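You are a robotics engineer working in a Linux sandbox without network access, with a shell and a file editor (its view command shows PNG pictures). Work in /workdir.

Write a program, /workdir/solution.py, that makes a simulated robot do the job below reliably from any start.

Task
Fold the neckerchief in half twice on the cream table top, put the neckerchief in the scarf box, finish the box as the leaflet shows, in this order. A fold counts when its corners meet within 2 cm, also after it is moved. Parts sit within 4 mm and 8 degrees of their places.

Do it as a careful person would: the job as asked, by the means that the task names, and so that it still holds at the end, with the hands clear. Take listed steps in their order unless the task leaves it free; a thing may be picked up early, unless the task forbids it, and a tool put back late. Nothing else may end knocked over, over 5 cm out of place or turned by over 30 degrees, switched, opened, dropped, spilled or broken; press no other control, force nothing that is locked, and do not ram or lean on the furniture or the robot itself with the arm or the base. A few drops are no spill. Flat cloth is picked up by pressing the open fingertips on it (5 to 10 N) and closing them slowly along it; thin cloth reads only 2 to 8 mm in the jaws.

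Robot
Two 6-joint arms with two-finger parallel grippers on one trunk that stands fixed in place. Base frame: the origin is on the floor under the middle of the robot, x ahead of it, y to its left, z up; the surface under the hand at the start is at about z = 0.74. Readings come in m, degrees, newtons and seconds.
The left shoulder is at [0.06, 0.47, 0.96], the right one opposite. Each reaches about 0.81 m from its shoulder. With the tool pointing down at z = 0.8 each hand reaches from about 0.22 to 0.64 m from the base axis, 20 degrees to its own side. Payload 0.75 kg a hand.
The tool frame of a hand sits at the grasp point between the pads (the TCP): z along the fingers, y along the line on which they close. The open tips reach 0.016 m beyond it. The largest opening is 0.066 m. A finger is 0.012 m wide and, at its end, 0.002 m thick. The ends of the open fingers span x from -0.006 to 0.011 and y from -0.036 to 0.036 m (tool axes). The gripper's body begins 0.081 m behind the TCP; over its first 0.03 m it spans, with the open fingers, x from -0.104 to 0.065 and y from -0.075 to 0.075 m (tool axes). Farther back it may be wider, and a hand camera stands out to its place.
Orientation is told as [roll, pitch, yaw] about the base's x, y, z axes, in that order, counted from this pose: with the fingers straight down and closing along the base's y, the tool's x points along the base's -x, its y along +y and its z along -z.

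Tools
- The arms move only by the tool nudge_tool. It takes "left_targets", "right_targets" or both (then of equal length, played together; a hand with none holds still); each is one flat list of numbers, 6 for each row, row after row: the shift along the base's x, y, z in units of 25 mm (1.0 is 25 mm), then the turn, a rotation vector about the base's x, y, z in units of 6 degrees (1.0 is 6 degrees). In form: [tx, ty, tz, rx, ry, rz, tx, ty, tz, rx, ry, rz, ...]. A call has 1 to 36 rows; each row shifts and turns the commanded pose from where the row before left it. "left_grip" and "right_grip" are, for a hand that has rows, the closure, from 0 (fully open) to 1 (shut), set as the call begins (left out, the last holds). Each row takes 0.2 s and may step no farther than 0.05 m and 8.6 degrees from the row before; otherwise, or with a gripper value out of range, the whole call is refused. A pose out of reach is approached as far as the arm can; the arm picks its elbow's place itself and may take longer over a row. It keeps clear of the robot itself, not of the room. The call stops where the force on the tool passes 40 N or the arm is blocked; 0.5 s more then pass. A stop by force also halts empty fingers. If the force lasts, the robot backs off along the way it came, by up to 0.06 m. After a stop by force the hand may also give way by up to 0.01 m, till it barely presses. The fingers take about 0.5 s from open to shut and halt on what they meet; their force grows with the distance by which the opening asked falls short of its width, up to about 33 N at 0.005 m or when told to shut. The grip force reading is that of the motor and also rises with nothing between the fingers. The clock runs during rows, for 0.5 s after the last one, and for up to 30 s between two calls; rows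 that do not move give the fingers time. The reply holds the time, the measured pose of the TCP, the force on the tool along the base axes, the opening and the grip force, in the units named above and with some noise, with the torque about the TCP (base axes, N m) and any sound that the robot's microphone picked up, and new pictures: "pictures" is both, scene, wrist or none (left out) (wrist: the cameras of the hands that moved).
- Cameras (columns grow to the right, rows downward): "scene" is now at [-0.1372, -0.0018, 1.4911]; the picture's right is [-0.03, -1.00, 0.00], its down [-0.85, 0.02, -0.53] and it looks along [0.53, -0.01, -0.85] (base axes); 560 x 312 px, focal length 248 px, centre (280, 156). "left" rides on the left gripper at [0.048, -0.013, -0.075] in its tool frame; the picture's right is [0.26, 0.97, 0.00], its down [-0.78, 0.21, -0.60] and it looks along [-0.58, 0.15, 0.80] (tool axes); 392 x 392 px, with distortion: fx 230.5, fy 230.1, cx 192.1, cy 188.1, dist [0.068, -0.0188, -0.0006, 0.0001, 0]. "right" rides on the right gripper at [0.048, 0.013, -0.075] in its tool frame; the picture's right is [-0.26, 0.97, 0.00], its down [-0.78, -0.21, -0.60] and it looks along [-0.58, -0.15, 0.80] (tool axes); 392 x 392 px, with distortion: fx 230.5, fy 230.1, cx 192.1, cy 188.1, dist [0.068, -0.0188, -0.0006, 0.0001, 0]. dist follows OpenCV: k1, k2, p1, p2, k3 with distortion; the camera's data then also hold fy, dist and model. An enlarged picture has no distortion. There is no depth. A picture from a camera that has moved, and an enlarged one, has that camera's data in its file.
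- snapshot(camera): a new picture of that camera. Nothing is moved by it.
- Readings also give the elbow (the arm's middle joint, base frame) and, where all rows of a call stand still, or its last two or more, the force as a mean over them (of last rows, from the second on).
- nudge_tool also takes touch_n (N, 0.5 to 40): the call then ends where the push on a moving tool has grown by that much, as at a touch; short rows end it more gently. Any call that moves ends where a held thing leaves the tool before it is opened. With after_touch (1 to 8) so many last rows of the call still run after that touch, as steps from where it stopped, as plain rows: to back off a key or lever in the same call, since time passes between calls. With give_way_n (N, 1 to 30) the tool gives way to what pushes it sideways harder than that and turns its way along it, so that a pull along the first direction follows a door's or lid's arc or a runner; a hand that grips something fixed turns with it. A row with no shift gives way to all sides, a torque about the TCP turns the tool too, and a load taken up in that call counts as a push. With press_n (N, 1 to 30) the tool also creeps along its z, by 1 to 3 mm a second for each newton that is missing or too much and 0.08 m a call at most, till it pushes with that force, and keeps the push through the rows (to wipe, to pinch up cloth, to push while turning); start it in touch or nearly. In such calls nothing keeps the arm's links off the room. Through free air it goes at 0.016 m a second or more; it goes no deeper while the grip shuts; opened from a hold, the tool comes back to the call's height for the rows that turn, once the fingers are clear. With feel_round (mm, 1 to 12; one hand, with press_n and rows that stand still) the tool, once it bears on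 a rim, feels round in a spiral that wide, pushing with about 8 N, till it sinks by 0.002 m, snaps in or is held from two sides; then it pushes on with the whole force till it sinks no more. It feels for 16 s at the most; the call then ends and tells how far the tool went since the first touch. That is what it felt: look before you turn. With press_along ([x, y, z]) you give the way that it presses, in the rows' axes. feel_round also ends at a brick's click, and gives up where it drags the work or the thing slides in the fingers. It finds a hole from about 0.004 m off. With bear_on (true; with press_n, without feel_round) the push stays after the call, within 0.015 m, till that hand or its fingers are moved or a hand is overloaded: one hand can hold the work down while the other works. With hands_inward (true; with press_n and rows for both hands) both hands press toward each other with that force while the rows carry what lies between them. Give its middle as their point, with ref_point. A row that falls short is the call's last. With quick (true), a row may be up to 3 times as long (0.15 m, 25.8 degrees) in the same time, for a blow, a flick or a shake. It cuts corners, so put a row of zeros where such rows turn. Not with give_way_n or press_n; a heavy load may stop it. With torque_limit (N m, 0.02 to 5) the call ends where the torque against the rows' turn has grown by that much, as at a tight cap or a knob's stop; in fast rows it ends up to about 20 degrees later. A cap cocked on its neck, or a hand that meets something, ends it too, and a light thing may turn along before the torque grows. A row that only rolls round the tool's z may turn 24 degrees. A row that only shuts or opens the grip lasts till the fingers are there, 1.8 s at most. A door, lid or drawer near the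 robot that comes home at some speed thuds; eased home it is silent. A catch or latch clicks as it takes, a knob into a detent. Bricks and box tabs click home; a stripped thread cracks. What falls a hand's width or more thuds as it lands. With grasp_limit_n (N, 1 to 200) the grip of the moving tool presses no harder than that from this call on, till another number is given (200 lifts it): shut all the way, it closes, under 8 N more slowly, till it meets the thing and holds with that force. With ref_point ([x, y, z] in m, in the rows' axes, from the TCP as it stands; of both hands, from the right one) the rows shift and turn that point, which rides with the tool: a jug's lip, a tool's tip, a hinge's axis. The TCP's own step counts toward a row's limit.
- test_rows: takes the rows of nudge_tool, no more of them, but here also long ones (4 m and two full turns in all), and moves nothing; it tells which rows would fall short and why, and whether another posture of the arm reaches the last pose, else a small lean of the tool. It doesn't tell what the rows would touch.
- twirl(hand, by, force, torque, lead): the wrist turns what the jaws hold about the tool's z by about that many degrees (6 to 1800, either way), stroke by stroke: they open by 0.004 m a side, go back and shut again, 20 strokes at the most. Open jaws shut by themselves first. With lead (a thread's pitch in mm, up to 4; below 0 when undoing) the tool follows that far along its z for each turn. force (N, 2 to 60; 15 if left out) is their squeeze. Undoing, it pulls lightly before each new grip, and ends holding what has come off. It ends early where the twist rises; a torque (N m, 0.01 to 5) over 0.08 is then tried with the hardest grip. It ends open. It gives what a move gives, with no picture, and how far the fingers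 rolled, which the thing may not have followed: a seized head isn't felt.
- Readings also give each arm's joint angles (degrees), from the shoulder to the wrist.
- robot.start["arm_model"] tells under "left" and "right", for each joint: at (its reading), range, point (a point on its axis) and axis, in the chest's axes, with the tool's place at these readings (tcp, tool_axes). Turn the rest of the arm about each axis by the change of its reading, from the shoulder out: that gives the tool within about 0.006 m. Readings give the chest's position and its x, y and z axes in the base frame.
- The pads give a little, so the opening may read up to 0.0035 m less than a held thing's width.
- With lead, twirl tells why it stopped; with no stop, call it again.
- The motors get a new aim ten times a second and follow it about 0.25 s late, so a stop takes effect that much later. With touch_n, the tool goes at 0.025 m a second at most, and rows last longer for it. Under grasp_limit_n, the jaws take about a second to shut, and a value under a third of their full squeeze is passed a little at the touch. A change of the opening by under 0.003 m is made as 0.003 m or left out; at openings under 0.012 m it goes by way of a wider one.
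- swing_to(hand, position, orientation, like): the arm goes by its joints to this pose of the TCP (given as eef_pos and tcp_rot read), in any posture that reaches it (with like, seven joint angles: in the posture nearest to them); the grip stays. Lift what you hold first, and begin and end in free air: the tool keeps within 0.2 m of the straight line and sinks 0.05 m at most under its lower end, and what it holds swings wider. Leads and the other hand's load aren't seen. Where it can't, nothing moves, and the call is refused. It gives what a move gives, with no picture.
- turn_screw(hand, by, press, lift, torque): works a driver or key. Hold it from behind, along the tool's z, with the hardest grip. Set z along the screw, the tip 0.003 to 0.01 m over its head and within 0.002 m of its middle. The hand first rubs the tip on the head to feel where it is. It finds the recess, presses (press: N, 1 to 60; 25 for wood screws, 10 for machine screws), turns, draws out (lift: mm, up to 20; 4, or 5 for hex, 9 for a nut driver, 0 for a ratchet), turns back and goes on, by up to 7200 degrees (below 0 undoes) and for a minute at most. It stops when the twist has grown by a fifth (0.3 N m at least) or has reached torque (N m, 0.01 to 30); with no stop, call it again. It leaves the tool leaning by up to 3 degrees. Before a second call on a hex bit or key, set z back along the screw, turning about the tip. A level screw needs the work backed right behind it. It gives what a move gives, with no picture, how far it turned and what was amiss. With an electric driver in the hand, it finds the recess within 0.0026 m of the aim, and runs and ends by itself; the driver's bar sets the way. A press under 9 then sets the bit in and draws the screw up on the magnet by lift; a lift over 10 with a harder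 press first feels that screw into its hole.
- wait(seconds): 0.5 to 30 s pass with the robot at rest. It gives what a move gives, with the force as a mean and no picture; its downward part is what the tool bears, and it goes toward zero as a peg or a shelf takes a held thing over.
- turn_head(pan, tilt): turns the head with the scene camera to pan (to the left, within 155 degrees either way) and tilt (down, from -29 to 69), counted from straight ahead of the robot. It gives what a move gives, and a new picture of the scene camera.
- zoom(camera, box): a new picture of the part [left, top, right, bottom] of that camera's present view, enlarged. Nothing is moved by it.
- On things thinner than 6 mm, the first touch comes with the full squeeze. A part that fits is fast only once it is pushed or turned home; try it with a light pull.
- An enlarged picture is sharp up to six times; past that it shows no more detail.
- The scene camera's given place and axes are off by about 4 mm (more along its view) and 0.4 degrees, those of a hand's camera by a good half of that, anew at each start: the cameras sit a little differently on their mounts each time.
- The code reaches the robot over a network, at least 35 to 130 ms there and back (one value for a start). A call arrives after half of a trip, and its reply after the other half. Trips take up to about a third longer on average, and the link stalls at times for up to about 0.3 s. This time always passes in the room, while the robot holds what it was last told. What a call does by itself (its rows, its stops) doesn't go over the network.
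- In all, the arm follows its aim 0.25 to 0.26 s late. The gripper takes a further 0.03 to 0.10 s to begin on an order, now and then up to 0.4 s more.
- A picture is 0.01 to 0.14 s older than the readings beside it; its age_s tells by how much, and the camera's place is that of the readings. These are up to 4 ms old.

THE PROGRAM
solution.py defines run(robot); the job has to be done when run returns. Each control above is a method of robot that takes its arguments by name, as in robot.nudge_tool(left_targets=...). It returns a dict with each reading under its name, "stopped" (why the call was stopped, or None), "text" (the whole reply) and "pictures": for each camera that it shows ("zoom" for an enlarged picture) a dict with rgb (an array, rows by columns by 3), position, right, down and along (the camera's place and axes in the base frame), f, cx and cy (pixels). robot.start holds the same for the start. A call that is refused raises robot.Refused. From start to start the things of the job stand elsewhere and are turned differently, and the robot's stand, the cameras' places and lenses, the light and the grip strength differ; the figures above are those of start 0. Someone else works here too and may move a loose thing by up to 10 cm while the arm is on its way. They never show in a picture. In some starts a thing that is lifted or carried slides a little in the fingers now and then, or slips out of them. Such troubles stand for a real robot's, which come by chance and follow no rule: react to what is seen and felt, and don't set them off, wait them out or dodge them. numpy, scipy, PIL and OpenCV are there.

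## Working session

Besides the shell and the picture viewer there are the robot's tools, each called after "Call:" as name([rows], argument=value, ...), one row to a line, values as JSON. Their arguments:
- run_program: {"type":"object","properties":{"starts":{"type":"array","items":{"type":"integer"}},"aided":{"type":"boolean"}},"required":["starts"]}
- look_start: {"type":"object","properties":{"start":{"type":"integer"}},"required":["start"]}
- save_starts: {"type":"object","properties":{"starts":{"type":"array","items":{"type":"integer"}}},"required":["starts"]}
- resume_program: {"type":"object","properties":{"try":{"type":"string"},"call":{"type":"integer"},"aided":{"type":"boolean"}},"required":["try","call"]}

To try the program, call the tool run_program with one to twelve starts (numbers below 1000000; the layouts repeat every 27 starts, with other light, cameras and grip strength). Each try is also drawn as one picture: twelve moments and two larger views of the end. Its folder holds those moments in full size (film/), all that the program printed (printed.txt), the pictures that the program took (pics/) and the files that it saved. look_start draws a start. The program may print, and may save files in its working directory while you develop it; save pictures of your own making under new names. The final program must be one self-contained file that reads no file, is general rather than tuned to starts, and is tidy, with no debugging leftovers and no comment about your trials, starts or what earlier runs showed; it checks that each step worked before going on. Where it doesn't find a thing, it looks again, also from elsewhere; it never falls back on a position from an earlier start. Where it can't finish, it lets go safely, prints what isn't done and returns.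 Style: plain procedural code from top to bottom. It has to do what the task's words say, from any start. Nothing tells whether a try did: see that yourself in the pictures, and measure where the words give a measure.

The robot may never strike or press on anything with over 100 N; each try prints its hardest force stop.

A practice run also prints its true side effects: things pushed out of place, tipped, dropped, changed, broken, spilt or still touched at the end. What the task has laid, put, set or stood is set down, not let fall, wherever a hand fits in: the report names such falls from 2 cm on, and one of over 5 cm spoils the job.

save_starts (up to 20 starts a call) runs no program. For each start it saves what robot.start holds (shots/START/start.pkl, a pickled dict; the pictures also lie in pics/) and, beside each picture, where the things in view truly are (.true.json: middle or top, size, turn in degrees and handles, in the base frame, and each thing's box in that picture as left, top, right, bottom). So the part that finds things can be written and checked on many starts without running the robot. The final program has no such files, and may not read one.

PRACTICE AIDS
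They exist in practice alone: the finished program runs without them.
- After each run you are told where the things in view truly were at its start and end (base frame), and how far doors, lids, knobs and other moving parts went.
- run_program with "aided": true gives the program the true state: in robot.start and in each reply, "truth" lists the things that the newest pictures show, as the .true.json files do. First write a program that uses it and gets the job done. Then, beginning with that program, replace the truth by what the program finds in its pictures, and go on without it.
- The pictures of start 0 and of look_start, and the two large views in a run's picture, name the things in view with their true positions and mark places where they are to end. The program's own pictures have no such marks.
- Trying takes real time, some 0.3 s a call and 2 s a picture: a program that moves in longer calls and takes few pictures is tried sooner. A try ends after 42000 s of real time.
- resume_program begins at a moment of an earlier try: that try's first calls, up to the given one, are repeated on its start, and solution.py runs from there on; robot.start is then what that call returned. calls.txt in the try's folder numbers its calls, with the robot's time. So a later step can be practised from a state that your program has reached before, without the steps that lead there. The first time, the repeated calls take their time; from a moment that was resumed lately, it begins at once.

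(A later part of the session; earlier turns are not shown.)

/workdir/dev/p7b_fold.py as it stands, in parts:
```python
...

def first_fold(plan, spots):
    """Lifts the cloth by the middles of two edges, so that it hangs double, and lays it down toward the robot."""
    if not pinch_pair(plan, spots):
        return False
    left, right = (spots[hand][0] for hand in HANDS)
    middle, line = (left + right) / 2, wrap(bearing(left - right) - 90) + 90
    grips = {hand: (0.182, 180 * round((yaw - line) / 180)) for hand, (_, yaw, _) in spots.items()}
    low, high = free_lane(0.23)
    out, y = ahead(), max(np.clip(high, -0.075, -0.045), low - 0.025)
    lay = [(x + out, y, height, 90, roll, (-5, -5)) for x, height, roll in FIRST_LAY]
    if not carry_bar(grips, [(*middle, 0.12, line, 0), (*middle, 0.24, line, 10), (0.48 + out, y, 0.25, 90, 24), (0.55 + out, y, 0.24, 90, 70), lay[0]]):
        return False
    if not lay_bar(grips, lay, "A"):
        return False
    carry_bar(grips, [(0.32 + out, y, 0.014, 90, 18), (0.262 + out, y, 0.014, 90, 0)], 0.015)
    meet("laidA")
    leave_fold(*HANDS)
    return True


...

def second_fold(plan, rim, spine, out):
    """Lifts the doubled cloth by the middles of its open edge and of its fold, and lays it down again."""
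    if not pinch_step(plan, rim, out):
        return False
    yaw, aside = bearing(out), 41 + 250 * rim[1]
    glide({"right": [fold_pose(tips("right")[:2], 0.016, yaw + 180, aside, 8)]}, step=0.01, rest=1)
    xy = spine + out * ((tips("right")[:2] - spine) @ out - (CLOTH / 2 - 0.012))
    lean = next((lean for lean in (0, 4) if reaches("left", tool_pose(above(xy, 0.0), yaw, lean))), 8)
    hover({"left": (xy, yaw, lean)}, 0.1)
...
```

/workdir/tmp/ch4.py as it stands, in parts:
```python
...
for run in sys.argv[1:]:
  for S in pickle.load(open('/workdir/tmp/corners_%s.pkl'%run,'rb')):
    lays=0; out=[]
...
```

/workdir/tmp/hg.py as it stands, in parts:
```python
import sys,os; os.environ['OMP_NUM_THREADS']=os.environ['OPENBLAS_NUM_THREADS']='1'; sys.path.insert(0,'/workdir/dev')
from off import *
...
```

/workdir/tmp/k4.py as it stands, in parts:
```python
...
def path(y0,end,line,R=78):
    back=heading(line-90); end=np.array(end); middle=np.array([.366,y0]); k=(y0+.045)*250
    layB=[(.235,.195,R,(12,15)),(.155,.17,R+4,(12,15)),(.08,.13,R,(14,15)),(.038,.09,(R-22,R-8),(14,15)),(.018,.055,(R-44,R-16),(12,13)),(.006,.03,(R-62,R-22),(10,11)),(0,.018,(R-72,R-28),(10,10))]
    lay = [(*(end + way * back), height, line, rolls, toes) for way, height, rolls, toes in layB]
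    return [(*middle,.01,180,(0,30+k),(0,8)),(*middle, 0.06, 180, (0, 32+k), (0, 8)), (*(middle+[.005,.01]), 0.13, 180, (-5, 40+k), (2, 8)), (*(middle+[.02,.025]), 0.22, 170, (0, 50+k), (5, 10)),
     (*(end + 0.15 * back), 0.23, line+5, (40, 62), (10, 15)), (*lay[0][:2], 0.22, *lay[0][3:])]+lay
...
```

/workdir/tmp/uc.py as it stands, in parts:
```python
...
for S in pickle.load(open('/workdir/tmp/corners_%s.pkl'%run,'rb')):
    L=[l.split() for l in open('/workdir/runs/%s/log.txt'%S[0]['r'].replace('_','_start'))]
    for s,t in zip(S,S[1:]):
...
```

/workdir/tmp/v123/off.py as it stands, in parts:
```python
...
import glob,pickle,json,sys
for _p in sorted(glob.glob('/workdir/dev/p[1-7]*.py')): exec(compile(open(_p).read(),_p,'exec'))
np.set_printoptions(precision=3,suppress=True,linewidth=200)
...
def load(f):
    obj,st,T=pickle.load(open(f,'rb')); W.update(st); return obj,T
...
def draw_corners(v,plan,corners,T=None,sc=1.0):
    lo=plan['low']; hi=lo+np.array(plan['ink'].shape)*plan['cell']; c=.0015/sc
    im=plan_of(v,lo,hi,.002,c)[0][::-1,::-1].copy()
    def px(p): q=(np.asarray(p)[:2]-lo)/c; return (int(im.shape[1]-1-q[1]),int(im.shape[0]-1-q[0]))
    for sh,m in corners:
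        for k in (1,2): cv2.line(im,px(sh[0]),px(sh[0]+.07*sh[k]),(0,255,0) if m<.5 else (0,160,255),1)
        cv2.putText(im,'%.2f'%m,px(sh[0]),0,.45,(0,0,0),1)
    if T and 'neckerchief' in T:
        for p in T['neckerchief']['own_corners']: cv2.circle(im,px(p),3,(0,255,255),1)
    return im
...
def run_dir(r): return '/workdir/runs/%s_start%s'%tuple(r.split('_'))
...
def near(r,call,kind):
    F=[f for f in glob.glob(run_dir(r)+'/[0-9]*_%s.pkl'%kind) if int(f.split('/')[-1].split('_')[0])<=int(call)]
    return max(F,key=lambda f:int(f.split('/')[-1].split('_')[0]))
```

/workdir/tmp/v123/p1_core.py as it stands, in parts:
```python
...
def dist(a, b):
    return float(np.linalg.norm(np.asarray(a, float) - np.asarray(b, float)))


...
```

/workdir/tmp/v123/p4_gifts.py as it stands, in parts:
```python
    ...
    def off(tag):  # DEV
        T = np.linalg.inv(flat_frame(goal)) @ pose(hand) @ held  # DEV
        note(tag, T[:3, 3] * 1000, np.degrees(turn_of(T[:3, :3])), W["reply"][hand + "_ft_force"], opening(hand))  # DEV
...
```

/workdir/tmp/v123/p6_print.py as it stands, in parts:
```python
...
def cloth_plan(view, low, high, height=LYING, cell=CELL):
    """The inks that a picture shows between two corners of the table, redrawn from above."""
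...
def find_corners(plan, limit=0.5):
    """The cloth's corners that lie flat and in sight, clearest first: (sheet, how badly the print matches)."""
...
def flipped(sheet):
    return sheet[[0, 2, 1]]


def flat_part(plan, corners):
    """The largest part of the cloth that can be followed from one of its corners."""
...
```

```bash
cd /workdir && cat > tmp/f4.py <<'E'
# squares: corner offsets in the square's own frame, relative to D's ideal corner: (out over F1 open edge, out over F2 open edge, z)
import sys,os; os.environ['OMP_NUM_THREADS']='1'; sys.path.insert(0,'/workdir/dev')
from off import *
import off,re; off.note=lambda *a:0
def one(job):
    S,i,j=job; s=S[i]
    f=S[i-1]['c']; far=np.argsort(-f[:,0])[:2]; A,D=far[np.argsort(f[far,1])]; B,C=[k for k in np.argsort(f[:,1]) if k not in far]
    v,T=load(near(s['r'],S[j]['call'],'state')); m=np.array(T['neckerchief']['centre'][:2]); plan=cloth_plan(v,m-.17,m+.17)
    sh=flat_part(plan,[x for x,_ in find_corners(plan,.4)])
    if (1,1) not in sh: return '%s %d nofit'%(s['r'],S[j]['call'])
    t=sh[0,0]; t=t if np.linalg.det(t[1:])>0 else flipped(t); q=S[j]['c']
    e=np.c_[-(q[:,:2]-t[0])@np.linalg.inv(t[1:]),q[:,2]-.74]*1000
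    L=[l.split() for l in open(run_dir(s['r'])+'/log.txt')]; P=[p for p in L if len(p)>3 and p[1][0]=='#' and s['call']<=int(p[1][1:])<=S[j]['call']+12]
    def nums(p): return [round(float(x)) for x in ' '.join(p).replace('inf','999').split('[')[1].split(']')[0].split()]
    o=[nums(p) for p in P if p[2]=='ONCE'][:2]; w=['%.0f'%(float(re.findall(r'[\d.]+',' '.join(p))[-1])*1e4) for p in P if p[2]=='pinched' and int(p[1][1:])<S[j]['call']]
    mx=max(dist(a,b) for a in q for b in q)*1000
    return '%2.0f %-7s%4d st %s lg %s | '%(mx,s['r'],S[j]['call'],'/'.join('%2d'%x[0] for x in o),'/'.join('%2d'%x[2] for x in o))+' '.join('%s(%3.0f %3.0f %2.0f)'%(n,*e[k]) for n,k in zip('DCBA',(D,C,B,A)))+' w'+','.join(w)+' '+' '.join(p[2][0]+str(nums(p)).replace(' ','') for p in P if p[2]=='TWICE' or p[2]=='LOW' and int(p[1][1:])>S[j]['call'])
J=[]
for run in sys.argv[1:]:
  for S in pickle.load(open('/workdir/tmp/corners_%s.pkl'%run,'rb')):
    for i,s in enumerate(S):
        if s['step']=='first_fold' and .42<s['open']<.6:
            j=i+1
            while j<len(S) and S[j]['step']=='second_fold' and S[j]['open']>.36: j+=1
            if j<len(S) and S[j]['step']=='second_fold': J.append((S,i,j))
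from multiprocessing import Pool
print('\n'.join(sorted(Pool(2).map(one,J))))
E
time python3 tmp/f4.py 118 119 122 123
```

```text
12 118_52  453 st  3/ 3 lg  6/ 9 | D( -0   3  3) C(  4  -0  2) B( -2   8  2) A( -8   2  1) w22,34 T[-3,2,-4,-4] L[0,0,6]
12 122_61  480 st  9/ 5 lg 10/ 9 | D( -5  -5  4) C(  5 -10  1) B(  0  -5  1) A( -4 -10  1) w22,32 T[4,-3,-2,0] L[-2,10,5]
14 119_31  304 st 10/ 5 lg 17/16 | D(-10  -4  6) C( -8  -1  1) B(-14   3  1) A(-22  -3  1) w21,34 T[-3,3,-2,-5] L[2,4,3]
15 122_66  543 st -4/-2 lg -1/ 1 | D( -7   2  5) C(  4  -7  2) B(  2  -3  2) A(  2  -4  1) w22,137 T[4,-1,-3,5] L[0,11,5]
16 122_59  532 st  9/ 3 lg 13/ 9 | D( -8  -9  4) C( -8  -7  3) B(  3   0  1) A( -5  -7  1) w22,94 T[0,2,3,12] L[6,26,-1]
16 123_73  552 st  4/ 3 lg  5/ 8 | D( -5   2 10) C(  1  10  2) B(  7   6  1) A(  6  -3  1) w20,16,39 T[5,3,-1,1] L[3,1,7]
17 118_51  555 st  4/ 5 lg 10/ 1 | D( -3  -3 11) C( 11  -3  1) B(  7  -2  1) A(  4  -9  1) w22,67 T[9,-2,-4,3] L[4,12,8]
18 119_45  479 st  3/-2 lg  7/ 3 | D( -9   2  7) C(-11   4  3) B( -7  12  2) A( -5  -6  1) w22,51 T[-2,6,-3,-4] L[2,6,4]
18 119_50  315 st  7/ 0 lg 10/-2 | D( -7  -2  3) C(-19  10  1) B( -2   7  2) A(-11  -0  1) w28,17 T[-4,3,1,-4] L[-4,10,5]
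18 122_61  676 st  4/ 9 lg  3/ 7 | D( -4  -8 16) C( -2  -6 12) B( -0   0  2) A(  5 -14  1) w22,18,18 T[4,2,-5,3] L[8,0,5]
20 122_59  336 st  6/ 6 lg 14/ 7 | D( -6  -8  6) C( 14  -6  6) B( 14 -10  4) A( 11 -10  3) w22,29 T[13,0,5,18] L[2,16,3]
20 122_63  420 st  5/ 9 lg 10/11 | D( -7  -3  5) C(  2  -3  4) B( -9  -2  1) A(-15 -13  1) w20,48 T[5,0,1,-5] L[2,8,2]
21 119_33  487 st  6/ 5 lg  6/11 | D( -3  -2 11) C(-18 -17  9) B(  0 -11  4) A(-11 -12  1) w29,19 T[-3,-2,-1,7] L[5,16,8]
21 119_35  696 st  8/ 7 lg  8/11 | D( -7  -1 17) C(  6   0  7) B(  6  -1  1) A(  2  -3  1) w42,36 T[11,-2,0,6] L[10,9,6]
21 123_72  460 st  6/ 8 lg 13/13 | D(-14 -11  3) C( -6   8  2) B( -6   6  1) A( -4 -11  1) w27,19,51 T[2,6,-3,-3] L[5,2,4]
22 118_43  324 st  7/ 6 lg 12/15 | D(-12  -5 12) C(-10  11  1) B(-11  14  1) A( -6   6  1) w20,34 T[-1,11,0,0] L[6,2,6]
22 123_69  802 st 11/ 5 lg 12/ 5 | D( -4 -12  6) C( 12 -11  8) B( 17 -17  1) A( 17 -11  1) w19,124 T[19,-2,7,7] L[0,11,6]
23 118_38  311 st 11/ 6 lg 19/18 | D(-10  -4 18) C(-13  -6 14) B( -5   7  3) A(-24  -1  0) w24,24 T[-2,1,-3,17] L[15,16,0]
23 118_39  569 st  4/ 9 lg  5/ 8 | D( -1  -2  5) C( 19  -3  6) B( 20  -9  3) A(  9 -12  1) w26,22 T[18,-1,0,19] L[0,14,3]
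25 122_66  337 st  3/ 3 lg  9/ 9 | D( -5  -0  5) C(  9  -1  1) B(  7   2  1) A(-15   2  1) w36,31 T[6,0,5,18] L[0,26,6]
26 123_62  446 st  5/ 8 lg 11/ 7 | D( -6  -2  3) C( 14  -4  1) B(  5 -15  1) A(-11 -11  2) w22,20,35 T[16,-4,-5,21] L[2,23,2]
27 118_41  398 st  4/ 9 lg 11/15 | D( -7  -1 10) C( -5 -19 15) B( 11  -2  1) A(  1  -4  1) w18,21 T[9,-3,-4,0] L[8,6,3]
29 118_43  595 st  3/ 8 lg  3/13 | D(-11  -1  6) C( 15  -9  2) B( 17  -4  1) A( -4  -6  1) w24,20 
30 118_39  358 st -1/ 5 lg  3/ 6 | D( -4  -7  4) C( 14   1  2) B( 19   5  1) A(-11  -3  1) w40,26 T[14,5,-1,12] L[4,20,0]
31 118_36  672 st  4/10 lg 12/19 | D( -7  -5  3) C( -3 -15  1) B(-19  12  1) A(-18  -3  1) w18,47 T[-4,9,5,-19] L[0,4,5]
31 118_44  357 st  7/-1 lg 13/ 6 | D(-23 -18  4) C(  3  -3  3) B( -8   3  1) A( -9  -5  1) w17,35 T[-2,-3,16,-4] L[0,12,2]
33 118_28  510 st  8/ 7 lg  9/ 8 | D( -7  -2 12) C( -5  -2 12) B( -3   5  3) A(-29 -15  0) w22,34 T[-2,0,-1,1] L[6,12,5]
33 118_53  330 st  9/ 9 lg 11/18 | D(-13  -5 17) C(  2  17  4) B( -5  22  1) A(-20  24  1) w17,26 T[3,18,22,6] L[9,12,5]
34 119_29  432 st  2/ 4 lg  6/13 | D( -3   2  5) C(  0  -4  3) B( 27  17  2) A( 22   7  1) w19,34 T[23,14,22,2] L[2,2,9]
35 118_46  416 st  5/10 lg 12/21 | D(-22   2  6) C(  8  -2  5) B( 13   0  5) A(-16   4  1) w22,22 T[13,-4,2,25] L[6,14,5]
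35 119_34  349 st  3/ 6 lg 13/11 | D( -2  -6  6) C( 32 -10  1) B( 19 -31  4) A( 32 -14  1) w22,16 T[29,-2,0,40] L[6,15,0]
35 119_48  551 st  7/ 0 lg 13/ 5 | D( -1   4  6) C( -3  11  4) B(  4  16  3) A(-23  -5  1) w32,106 T[-4,9,9,12] L[4,17,6]
45 118_51  276 st  5/ 8 lg 11/ 9 | D( -0  -3  8) C( 43  -8  1) B( 38  -6  1) A( 37 -15  1) w25,22 T[39,-1,-2,50] L[3,26,6]
76 119_27  390 st 12/ 9 lg 15/17 | D(  4  -3  4) C(  6  -8  1) B(-24  39  1) A(-61  25  1) w15,22 T[-1,24,24,-19] L[-7,15,10]
real	0m21.501s
user	0m36.489s
sys	0m1.592s
```

```bash
cd /workdir && python3 tmp/ch4.py 117 118 119 123 122 | tail -27; cat tmp/ch3.py
```

```text
122_40 3+../. Ff 1+hU./t E1+U./. Ff 3+t./U x 3-../t 1-ht./t 3-h../t
122_47 x x 1-U./t E1-U./t Ff x 3+U./t Ff 1+ht./t 1+ht./. 3+t./t 3+ht./t
122_49 3+t?/? 3+ht./t x 3-U./t Ff 3-hU?/.
122_54 3+.t/. 3+hU?/? 3+U?/U 1+U./U E1+U./U x 1+U./t Ff 1+U?/? E1+U./t
122_55 x 1+t./? 1+../. Ff 1+tU/t 1+ht./t 3-?./U 1-hUU/t 3-h../U Ff 3-t./U
122_57 x 1+t./. Ff 1-hUU/. Ff 1-?./. x
122_59 1+../. Ff Fs 3+h../. Ff Fs 3+t./. 3+t./t 3+ht./t
122_61 x 3-../t E3-.t/. Ff Fs 1-../t E1-.U/. Ff Fs 1-t./t
122_63 3+../t Ff 3+../t Ff Fs 3+h.t/t Ff 3+../t Ff 3+t./t Ff
122_65 3+../? E3+../. Ff 3+h?./t 3+?./t 3+.?/t 3+t./t 1+hU./t E1+U./. Ff 1+ht./t
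122_66 3+../. Ff Fs 1-t./t E1-../. Ff Fs 3-.?/? 3-h.U/.
122_68 3+h?./t 3+h?./t 3+t./t 3+?./. 3+t./. 3+ht./t 1+h../U
('spread_by_edge', False, 2) 53 {'.': 0.42, 'U': 0.38, 't': 0.17, '?': 0.04}
('spread_from_heap', False, 1) 34 {'.': 0.76, 'U': 0.12, 't': 0.09, '?': 0.03}
('spread_from_heap', False, 2) 71 {'.': 0.32, 'U': 0.28, 't': 0.27, '?': 0.13}
('spread_from_heap', True, 1) 11 {'.': 0.64, 'U': 0.09, 't': 0.18, '?': 0.09}
('spread_from_heap', True, 2) 60 {'.': 0.33, 'U': 0.33, 't': 0.28, '?': 0.05}
1 45 {'.': 0.73, 'U': 0.11, 't': 0.11, '?': 0.04} both 0.51
2 44 {'.': 0.48, 'U': 0.27, 't': 0.16, '?': 0.09} both 0.39
3 40 {'.': 0.47, 'U': 0.35, 't': 0.12, '?': 0.05} both 0.30
4 34 {'.': 0.29, 'U': 0.29, 't': 0.26, '?': 0.15} both 0.24
5 24 {'.': 0.25, 'U': 0.42, 't': 0.33, '?': 0.0} both 0.08
6 18 {'.': 0.28, 'U': 0.33, 't': 0.33, '?': 0.06} both 0.22
7 24 {'.': 0.17, 'U': 0.33, 't': 0.42, '?': 0.08} both 0.17
import sys,pickle,numpy as np
def face(c): return np.sign(np.cross(c[2]-c[0],c[3]-c[1])[2])
G={}
for run in sys.argv[1:]:
  for S in pickle.load(open('/workdir/tmp/corners_%s.pkl'%run,'rb')):
    ever=[0]*4; lays=0
    for s in S:
        for k in range(4): ever[k]+=len(s['H'][k])
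        if s['step']=='spread_by_edge':
            for k in np.argsort(s['c'][:,0])[:2]: ever[k]+=1
        if s['step'].startswith('spread'): lays+=1
        if s['open']>.8 and s['step'].startswith('spread'):
            for k in np.argsort(-s['c'][:,0])[:2]:
                e=s['e'][k]; z=s['c'][k,2]*1000-740
                G.setdefault((min(lays,2),'held' if ever[k] else 'never',k%2),[]).append((z,99 if e is None else np.linalg.norm(e)*1000))
for k in sorted(G):
    v=G[k]; print(k,len(v),'up %.2f under %.2f'%(np.mean([z>8.5 for z,e in v]),np.mean([z<=8.5 and e>12 for z,e in v])),' '.join('%d/%d'%x for x in sorted(v)) if len(v)<45 else '')
```

```bash
cd /workdir && cat > tmp/f5.py <<'E'
import sys,glob,re,numpy as np
def cs(l): return np.array([float(x) for x in l.split('[')[1].split(']')[0].split()]).reshape(4,3)*1000-[0,0,740]
R=[]
for run in sys.argv[1:]:
 for d in sorted(glob.glob('/workdir/runs/%s_start*'%run),key=lambda d:int(d.split('start')[1])):
    L=open(d+'/log.txt').read().split('\n'); last=None; o=None
    for i,l in enumerate(L):
        p=l.split()
        if len(p)<4: continue
        if p[2]=='STATE' and p[3]!='MEET': last=cs(l); o=None
        if p[2]=='STEP' and p[3]=='first_fold': flat=last
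        if p[2]=='STEP' and p[3]=='second_fold':
            far=np.argsort(-flat[:,0])[:2]; far=far[np.argsort(-flat[far,1])]; near=[k for k in np.argsort(-flat[:,1]) if k not in far]
            o=[far[0],near[0],near[1],far[1]]; X={'once':last[o]}; w=[]; st=''; sp=''
        if o is None: continue
        if p[2] in('drawn','hangB','laidB') and p[3]!='MEET': X[p[2]]=cs(l)[o]
        if p[2]=='pinched': w.append('%.0f'%(float(re.findall(r'[\d.]+',l)[-1])*1e4))
        if p[2]=='step': st=str([round(float(x)) for x in l.split('[')[1].split(']')[0].split()]).replace(' ','')
        if p[2]=='length': ln=float(p[3])*1000
        if p[2]=='spine': sp='%3.0f'%float(p[3])
        if p[2]=='laidB' and p[3]=='MEET':
            t='%2s %3s_%s%5s'%(p[-1],run,d.split('start')[1],p[1])
            for k in('once','drawn'): c=X[k]; t+=' |%3.0f%3.0f'%((c[1]-c[0])[0],(c[2]-c[3])[0])
            c=X['hangB']; m=c.mean(0); t+=' | y'+''.join('%4.0f'%v for v in m[1]-c[:,1])+' z'+''.join('%4.0f'%v for v in m[2]-c[:,2])+' x'+''.join('%4.0f'%v for v in c[:,0]-m[0])
            c=X['laidB']; m=c.mean(0); t+=' | u'+''.join('%4.0f'%v for v in m[1]-c[:,1])+' v'+''.join('%4.0f'%v for v in c[:,0]-m[0])
            R.append(t+' %s %s %.0f w%s'%(st,sp,ln,','.join(w)))
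print('\n'.join(sorted(R)))
E
python3 tmp/f5.py 118 119 122 123
```

```text
12 118_52 #435 | 10 10 | 10 10 | y   4  -2   2  -4 z -16  -9  12  12 x  28  26 -26 -26 | u   0   6   0  -6 v  -1  -3   4  -1 [-1,6]  177 w22,34
12 122_61 #464 | 12 15 | 11 15 | y  -3   2   2  -1 z -12  -7  11   8 x  28  25 -26 -28 | u  -4   6   2  -4 v   3  -2   2  -3 [2,6]   2 177 w22,32
14 119_31 #288 | 15 14 | 11 13 | y   4   4  -1  -8 z -15  -4   9  11 x  16  11   8 -35 | u   4   5   0  -9 v  -3   0   4  -2 [3,1]   4 178 w21,34
14 122_59 #513 | 10 12 | 11 13 | y  -2  -5   8  -0 z -15  -8  10  12 x  28  20 -26 -24 | u  -4  -4   8   0 v  -2  -2   6  -2 [0,4]   7 182 w22,94
15 122_66 #525 |  5  5 |  5  5 | y  -1  -3   0   4 z -12  -6  10  10 x  28   8 -13 -24 | u  -8   4   2   2 v   6  -4  -1  -2 [1,2]   9 184 w22,137
16 122_61 #659 |  9 11 | 10 10 | y   3  -4   4  -4 z -16 -10  12  12 x  15  12 -12 -16 | u  -2  -2   0   4 v  -1   0   8  -7 [0,9]  -4 163 w22,18,18
16 123_73 #535 | 10 11 | 10 12 | y  -3  -2   2   3 z -17  -3   8  11 x  35  31 -32 -35 | u  -7  -2   5   4 v  -2   6   2  -6 [2,6]   5 173 w20,16,39
17 118_51 #536 |  8 11 |  9 11 | y  -4   4   4  -4 z -14 -10   6  16 x  36  33 -34 -34 | u  -8   6   2   0 v   1   1   2  -5 [0,2]  177 w22,67
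18 119_45 #463 |  7 11 |  8 11 | y   7  -0   2  -8 z -16  -6  11  11 x  15  12 -12 -16 | u   0  -3   1   2 v  -2   0  10  -8 [2,5]   2 174 w22,51
18 119_50 #299 |  6 14 |  3 15 | y  11  -8  12 -14 z -15   3   5   8 x  16  12  10 -38 | u   3 -10   8  -2 v  -6   6   4  -5 [1,2]  -0 173 w28,17
20 119_33 #468 | -8 10 | -9 10 | y   7 -22  12   2 z  -8  -7   8   8 x  24  17 -20 -21 | u   5  -9   8  -4 v   8  -6  -0  -1 [-1,6]  13 188 w29,19
20 122_59 #317 | 12 19 | 13 17 | y  -9   8   4  -3 z -11 -10   3  18 x  25  32  -9 -47 | u -14   5   5   3 v  -2   3   0  -1 [2,0]  12 185 w22,29
20 122_63 #401 | 10 11 | 12 12 | y   8   9  -3 -14 z -10 -10   8  11 x  20  12 -12 -19 | u   1   9  -3  -8 v   3   2   3  -8 [1,2]  12 187 w20,48
20 123_72 #442 | 18 12 | 16  9 | y   1   2   1  -4 z -22   6  10   6 x   8  20 -11 -18 | u  -6   0   0   4 v  -9  10   8 -10 [-1,4]  -1 168 w27,19,51
21 119_35 #679 |  8 12 |  8 12 | y  -7   1   4   2 z -17  -5  10  13 x  36  28 -32 -33 | u  -8   4   4  -0 v  -0   2   0  -2 [1,4]   8 183 w42,36
23 118_39 #551 | 12 14 | 13 13 | y  -6   5  13 -13 z  -8 -10   4  16 x  30  38 -38 -32 | u -13   8   9  -3 v   4   4  -2  -6 [3,0]  175 w26,22
23 118_43 #305 | 12 10 | 12  8 | y  -2   1   1   1 z -22   0  11  11 x  18  10 -12 -14 | u  -2  -1  -2   4 v -12   6   8  -0 [1,4]  176 w20,34
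24 118_38 #293 |  6 13 |  5 16 | y   8  -4   4 -10 z -10 -11  14   8 x  28  20 -16 -32 | u   3   0   9 -12 v  -4  -4   9  -1 [2,4]  176 w24,24
24 123_69 #786 | 12  5 | 13  4 | y  -8   2   0   5 z -14   0   3  11 x  21  13 -12 -21 | u -15   1   6   7 v   2   2  -8   4 [2,4]   3 177 w19,124
27 122_66 #319 |  8 11 |  8 12 | y   0  12   9 -21 z  -8  -8   4  12 x  16  15 -11 -20 | u  -3  11   8 -16 v  -2  -0   3  -0 [3,0]  14 185 w36,31
27 123_62 #429 | 11 14 | 12 13 | y   2   8  -0  -9 z -15  -4  10   8 x  14   4 -10  -8 | u  -6  14   6 -12 v   7   4  -6  -4 [2,4]   6 185 w22,20,35
28 118_41 #379 |  6 15 |  5 13 | y  -4 -10  16  -2 z  -0 -14   2  12 x  22  20 -22 -20 | u  -6  -4  10   0 v   4 -13   6   3 [3,5]  175 w18,21
30 118_39 #340 | 11 13 | 11 12 | y  -2  10  12 -20 z -14  -8   6  16 x  19  23 -22 -20 | u  -9   9  14 -15 v  -6   2   6  -2 [1,4]  177 w40,26
31 118_36 #654 | 17 16 | 16 16 | y  10   6  -2 -14 z -17 -15  19  14 x   8   8   2 -19 | u   5   8  -7  -5 v  -2 -12  15  -0 [1,4]  177 w18,47
32 118_44 #340 | 29 13 | 30 13 | y -10  14  -4   0 z -14  -3  10   7 x  12  -1  -6  -6 | u -15  13   1   1 v -12   3   8   0 [2,2]  175 w17,35
33 118_28 #494 |  6 12 |  7 13 | y  10   1   0 -12 z -14  -6  14   6 x  24  23 -14 -33 | u   4   6   8 -17 v   2   2   8 -12 [1,6]  177 w22,34
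34 119_29 #414 | 10  9 | 10 10 | y -12 -12  15  10 z  -8  -8   8   8 x  27  11 -18 -19 | u -14 -11  16  10 v  -4  -9  11   2 [2,4]  -3 173 w19,34
34 119_34 #330 | 10 -5 | 11 -8 | y -22  14   8   1 z  -7  -9  -4  19 x  31   2  -5 -27 | u -23  10   1  11 v   6   7 -16   3 [3,2]  10 185 w22,16
35 118_43 #576 | 12  9 | 13 10 | y -12  14  13 -15 z -14 -10   4  18 x  34  13 -24 -22 | u -20  13  14  -7 v   3  -3   3  -2 [2,2]  175 w24,20
35 118_53 #314 | 20 11 | 21 10 | y -12   4  -3  10 z -18   2  14   2 x   8   7  -6  -9 | u  -3  11   4 -12 v -20   3   7   9 [0,4]  176 w17,26
36 119_48 #532 |  8 21 |  8 23 | y   6   5   9 -20 z -11  -6  11   6 x  15  14  -6 -22 | u   4   4  10 -18 v  -1   5  10 -13 [1,8]   3 177 w32,106
37 118_46 #397 | 14  6 | 14  7 | y  -5   2   5  -1 z -17  -7  12  13 x  24  30 -24 -31 | u -19  13  18 -13 v   0  -3  -1   3 [1,4]  174 w22,22
46 118_51 #257 | 10 13 | 11 13 | y -20   2   6  12 z -14   1  10   3 x   2  14  -8  -8 | u -31  14   9   9 v  -0   2   4  -6 [1,2]  176 w25,22
76 119_27 #371 | 11 13 |  9 15 | y  16  19   2 -37 z -27 -26  25  29 x  20  12  -4 -29 | u  22  24  -5 -42 v -18 -22  26  14 [0,2]   9 185 w15,22
```

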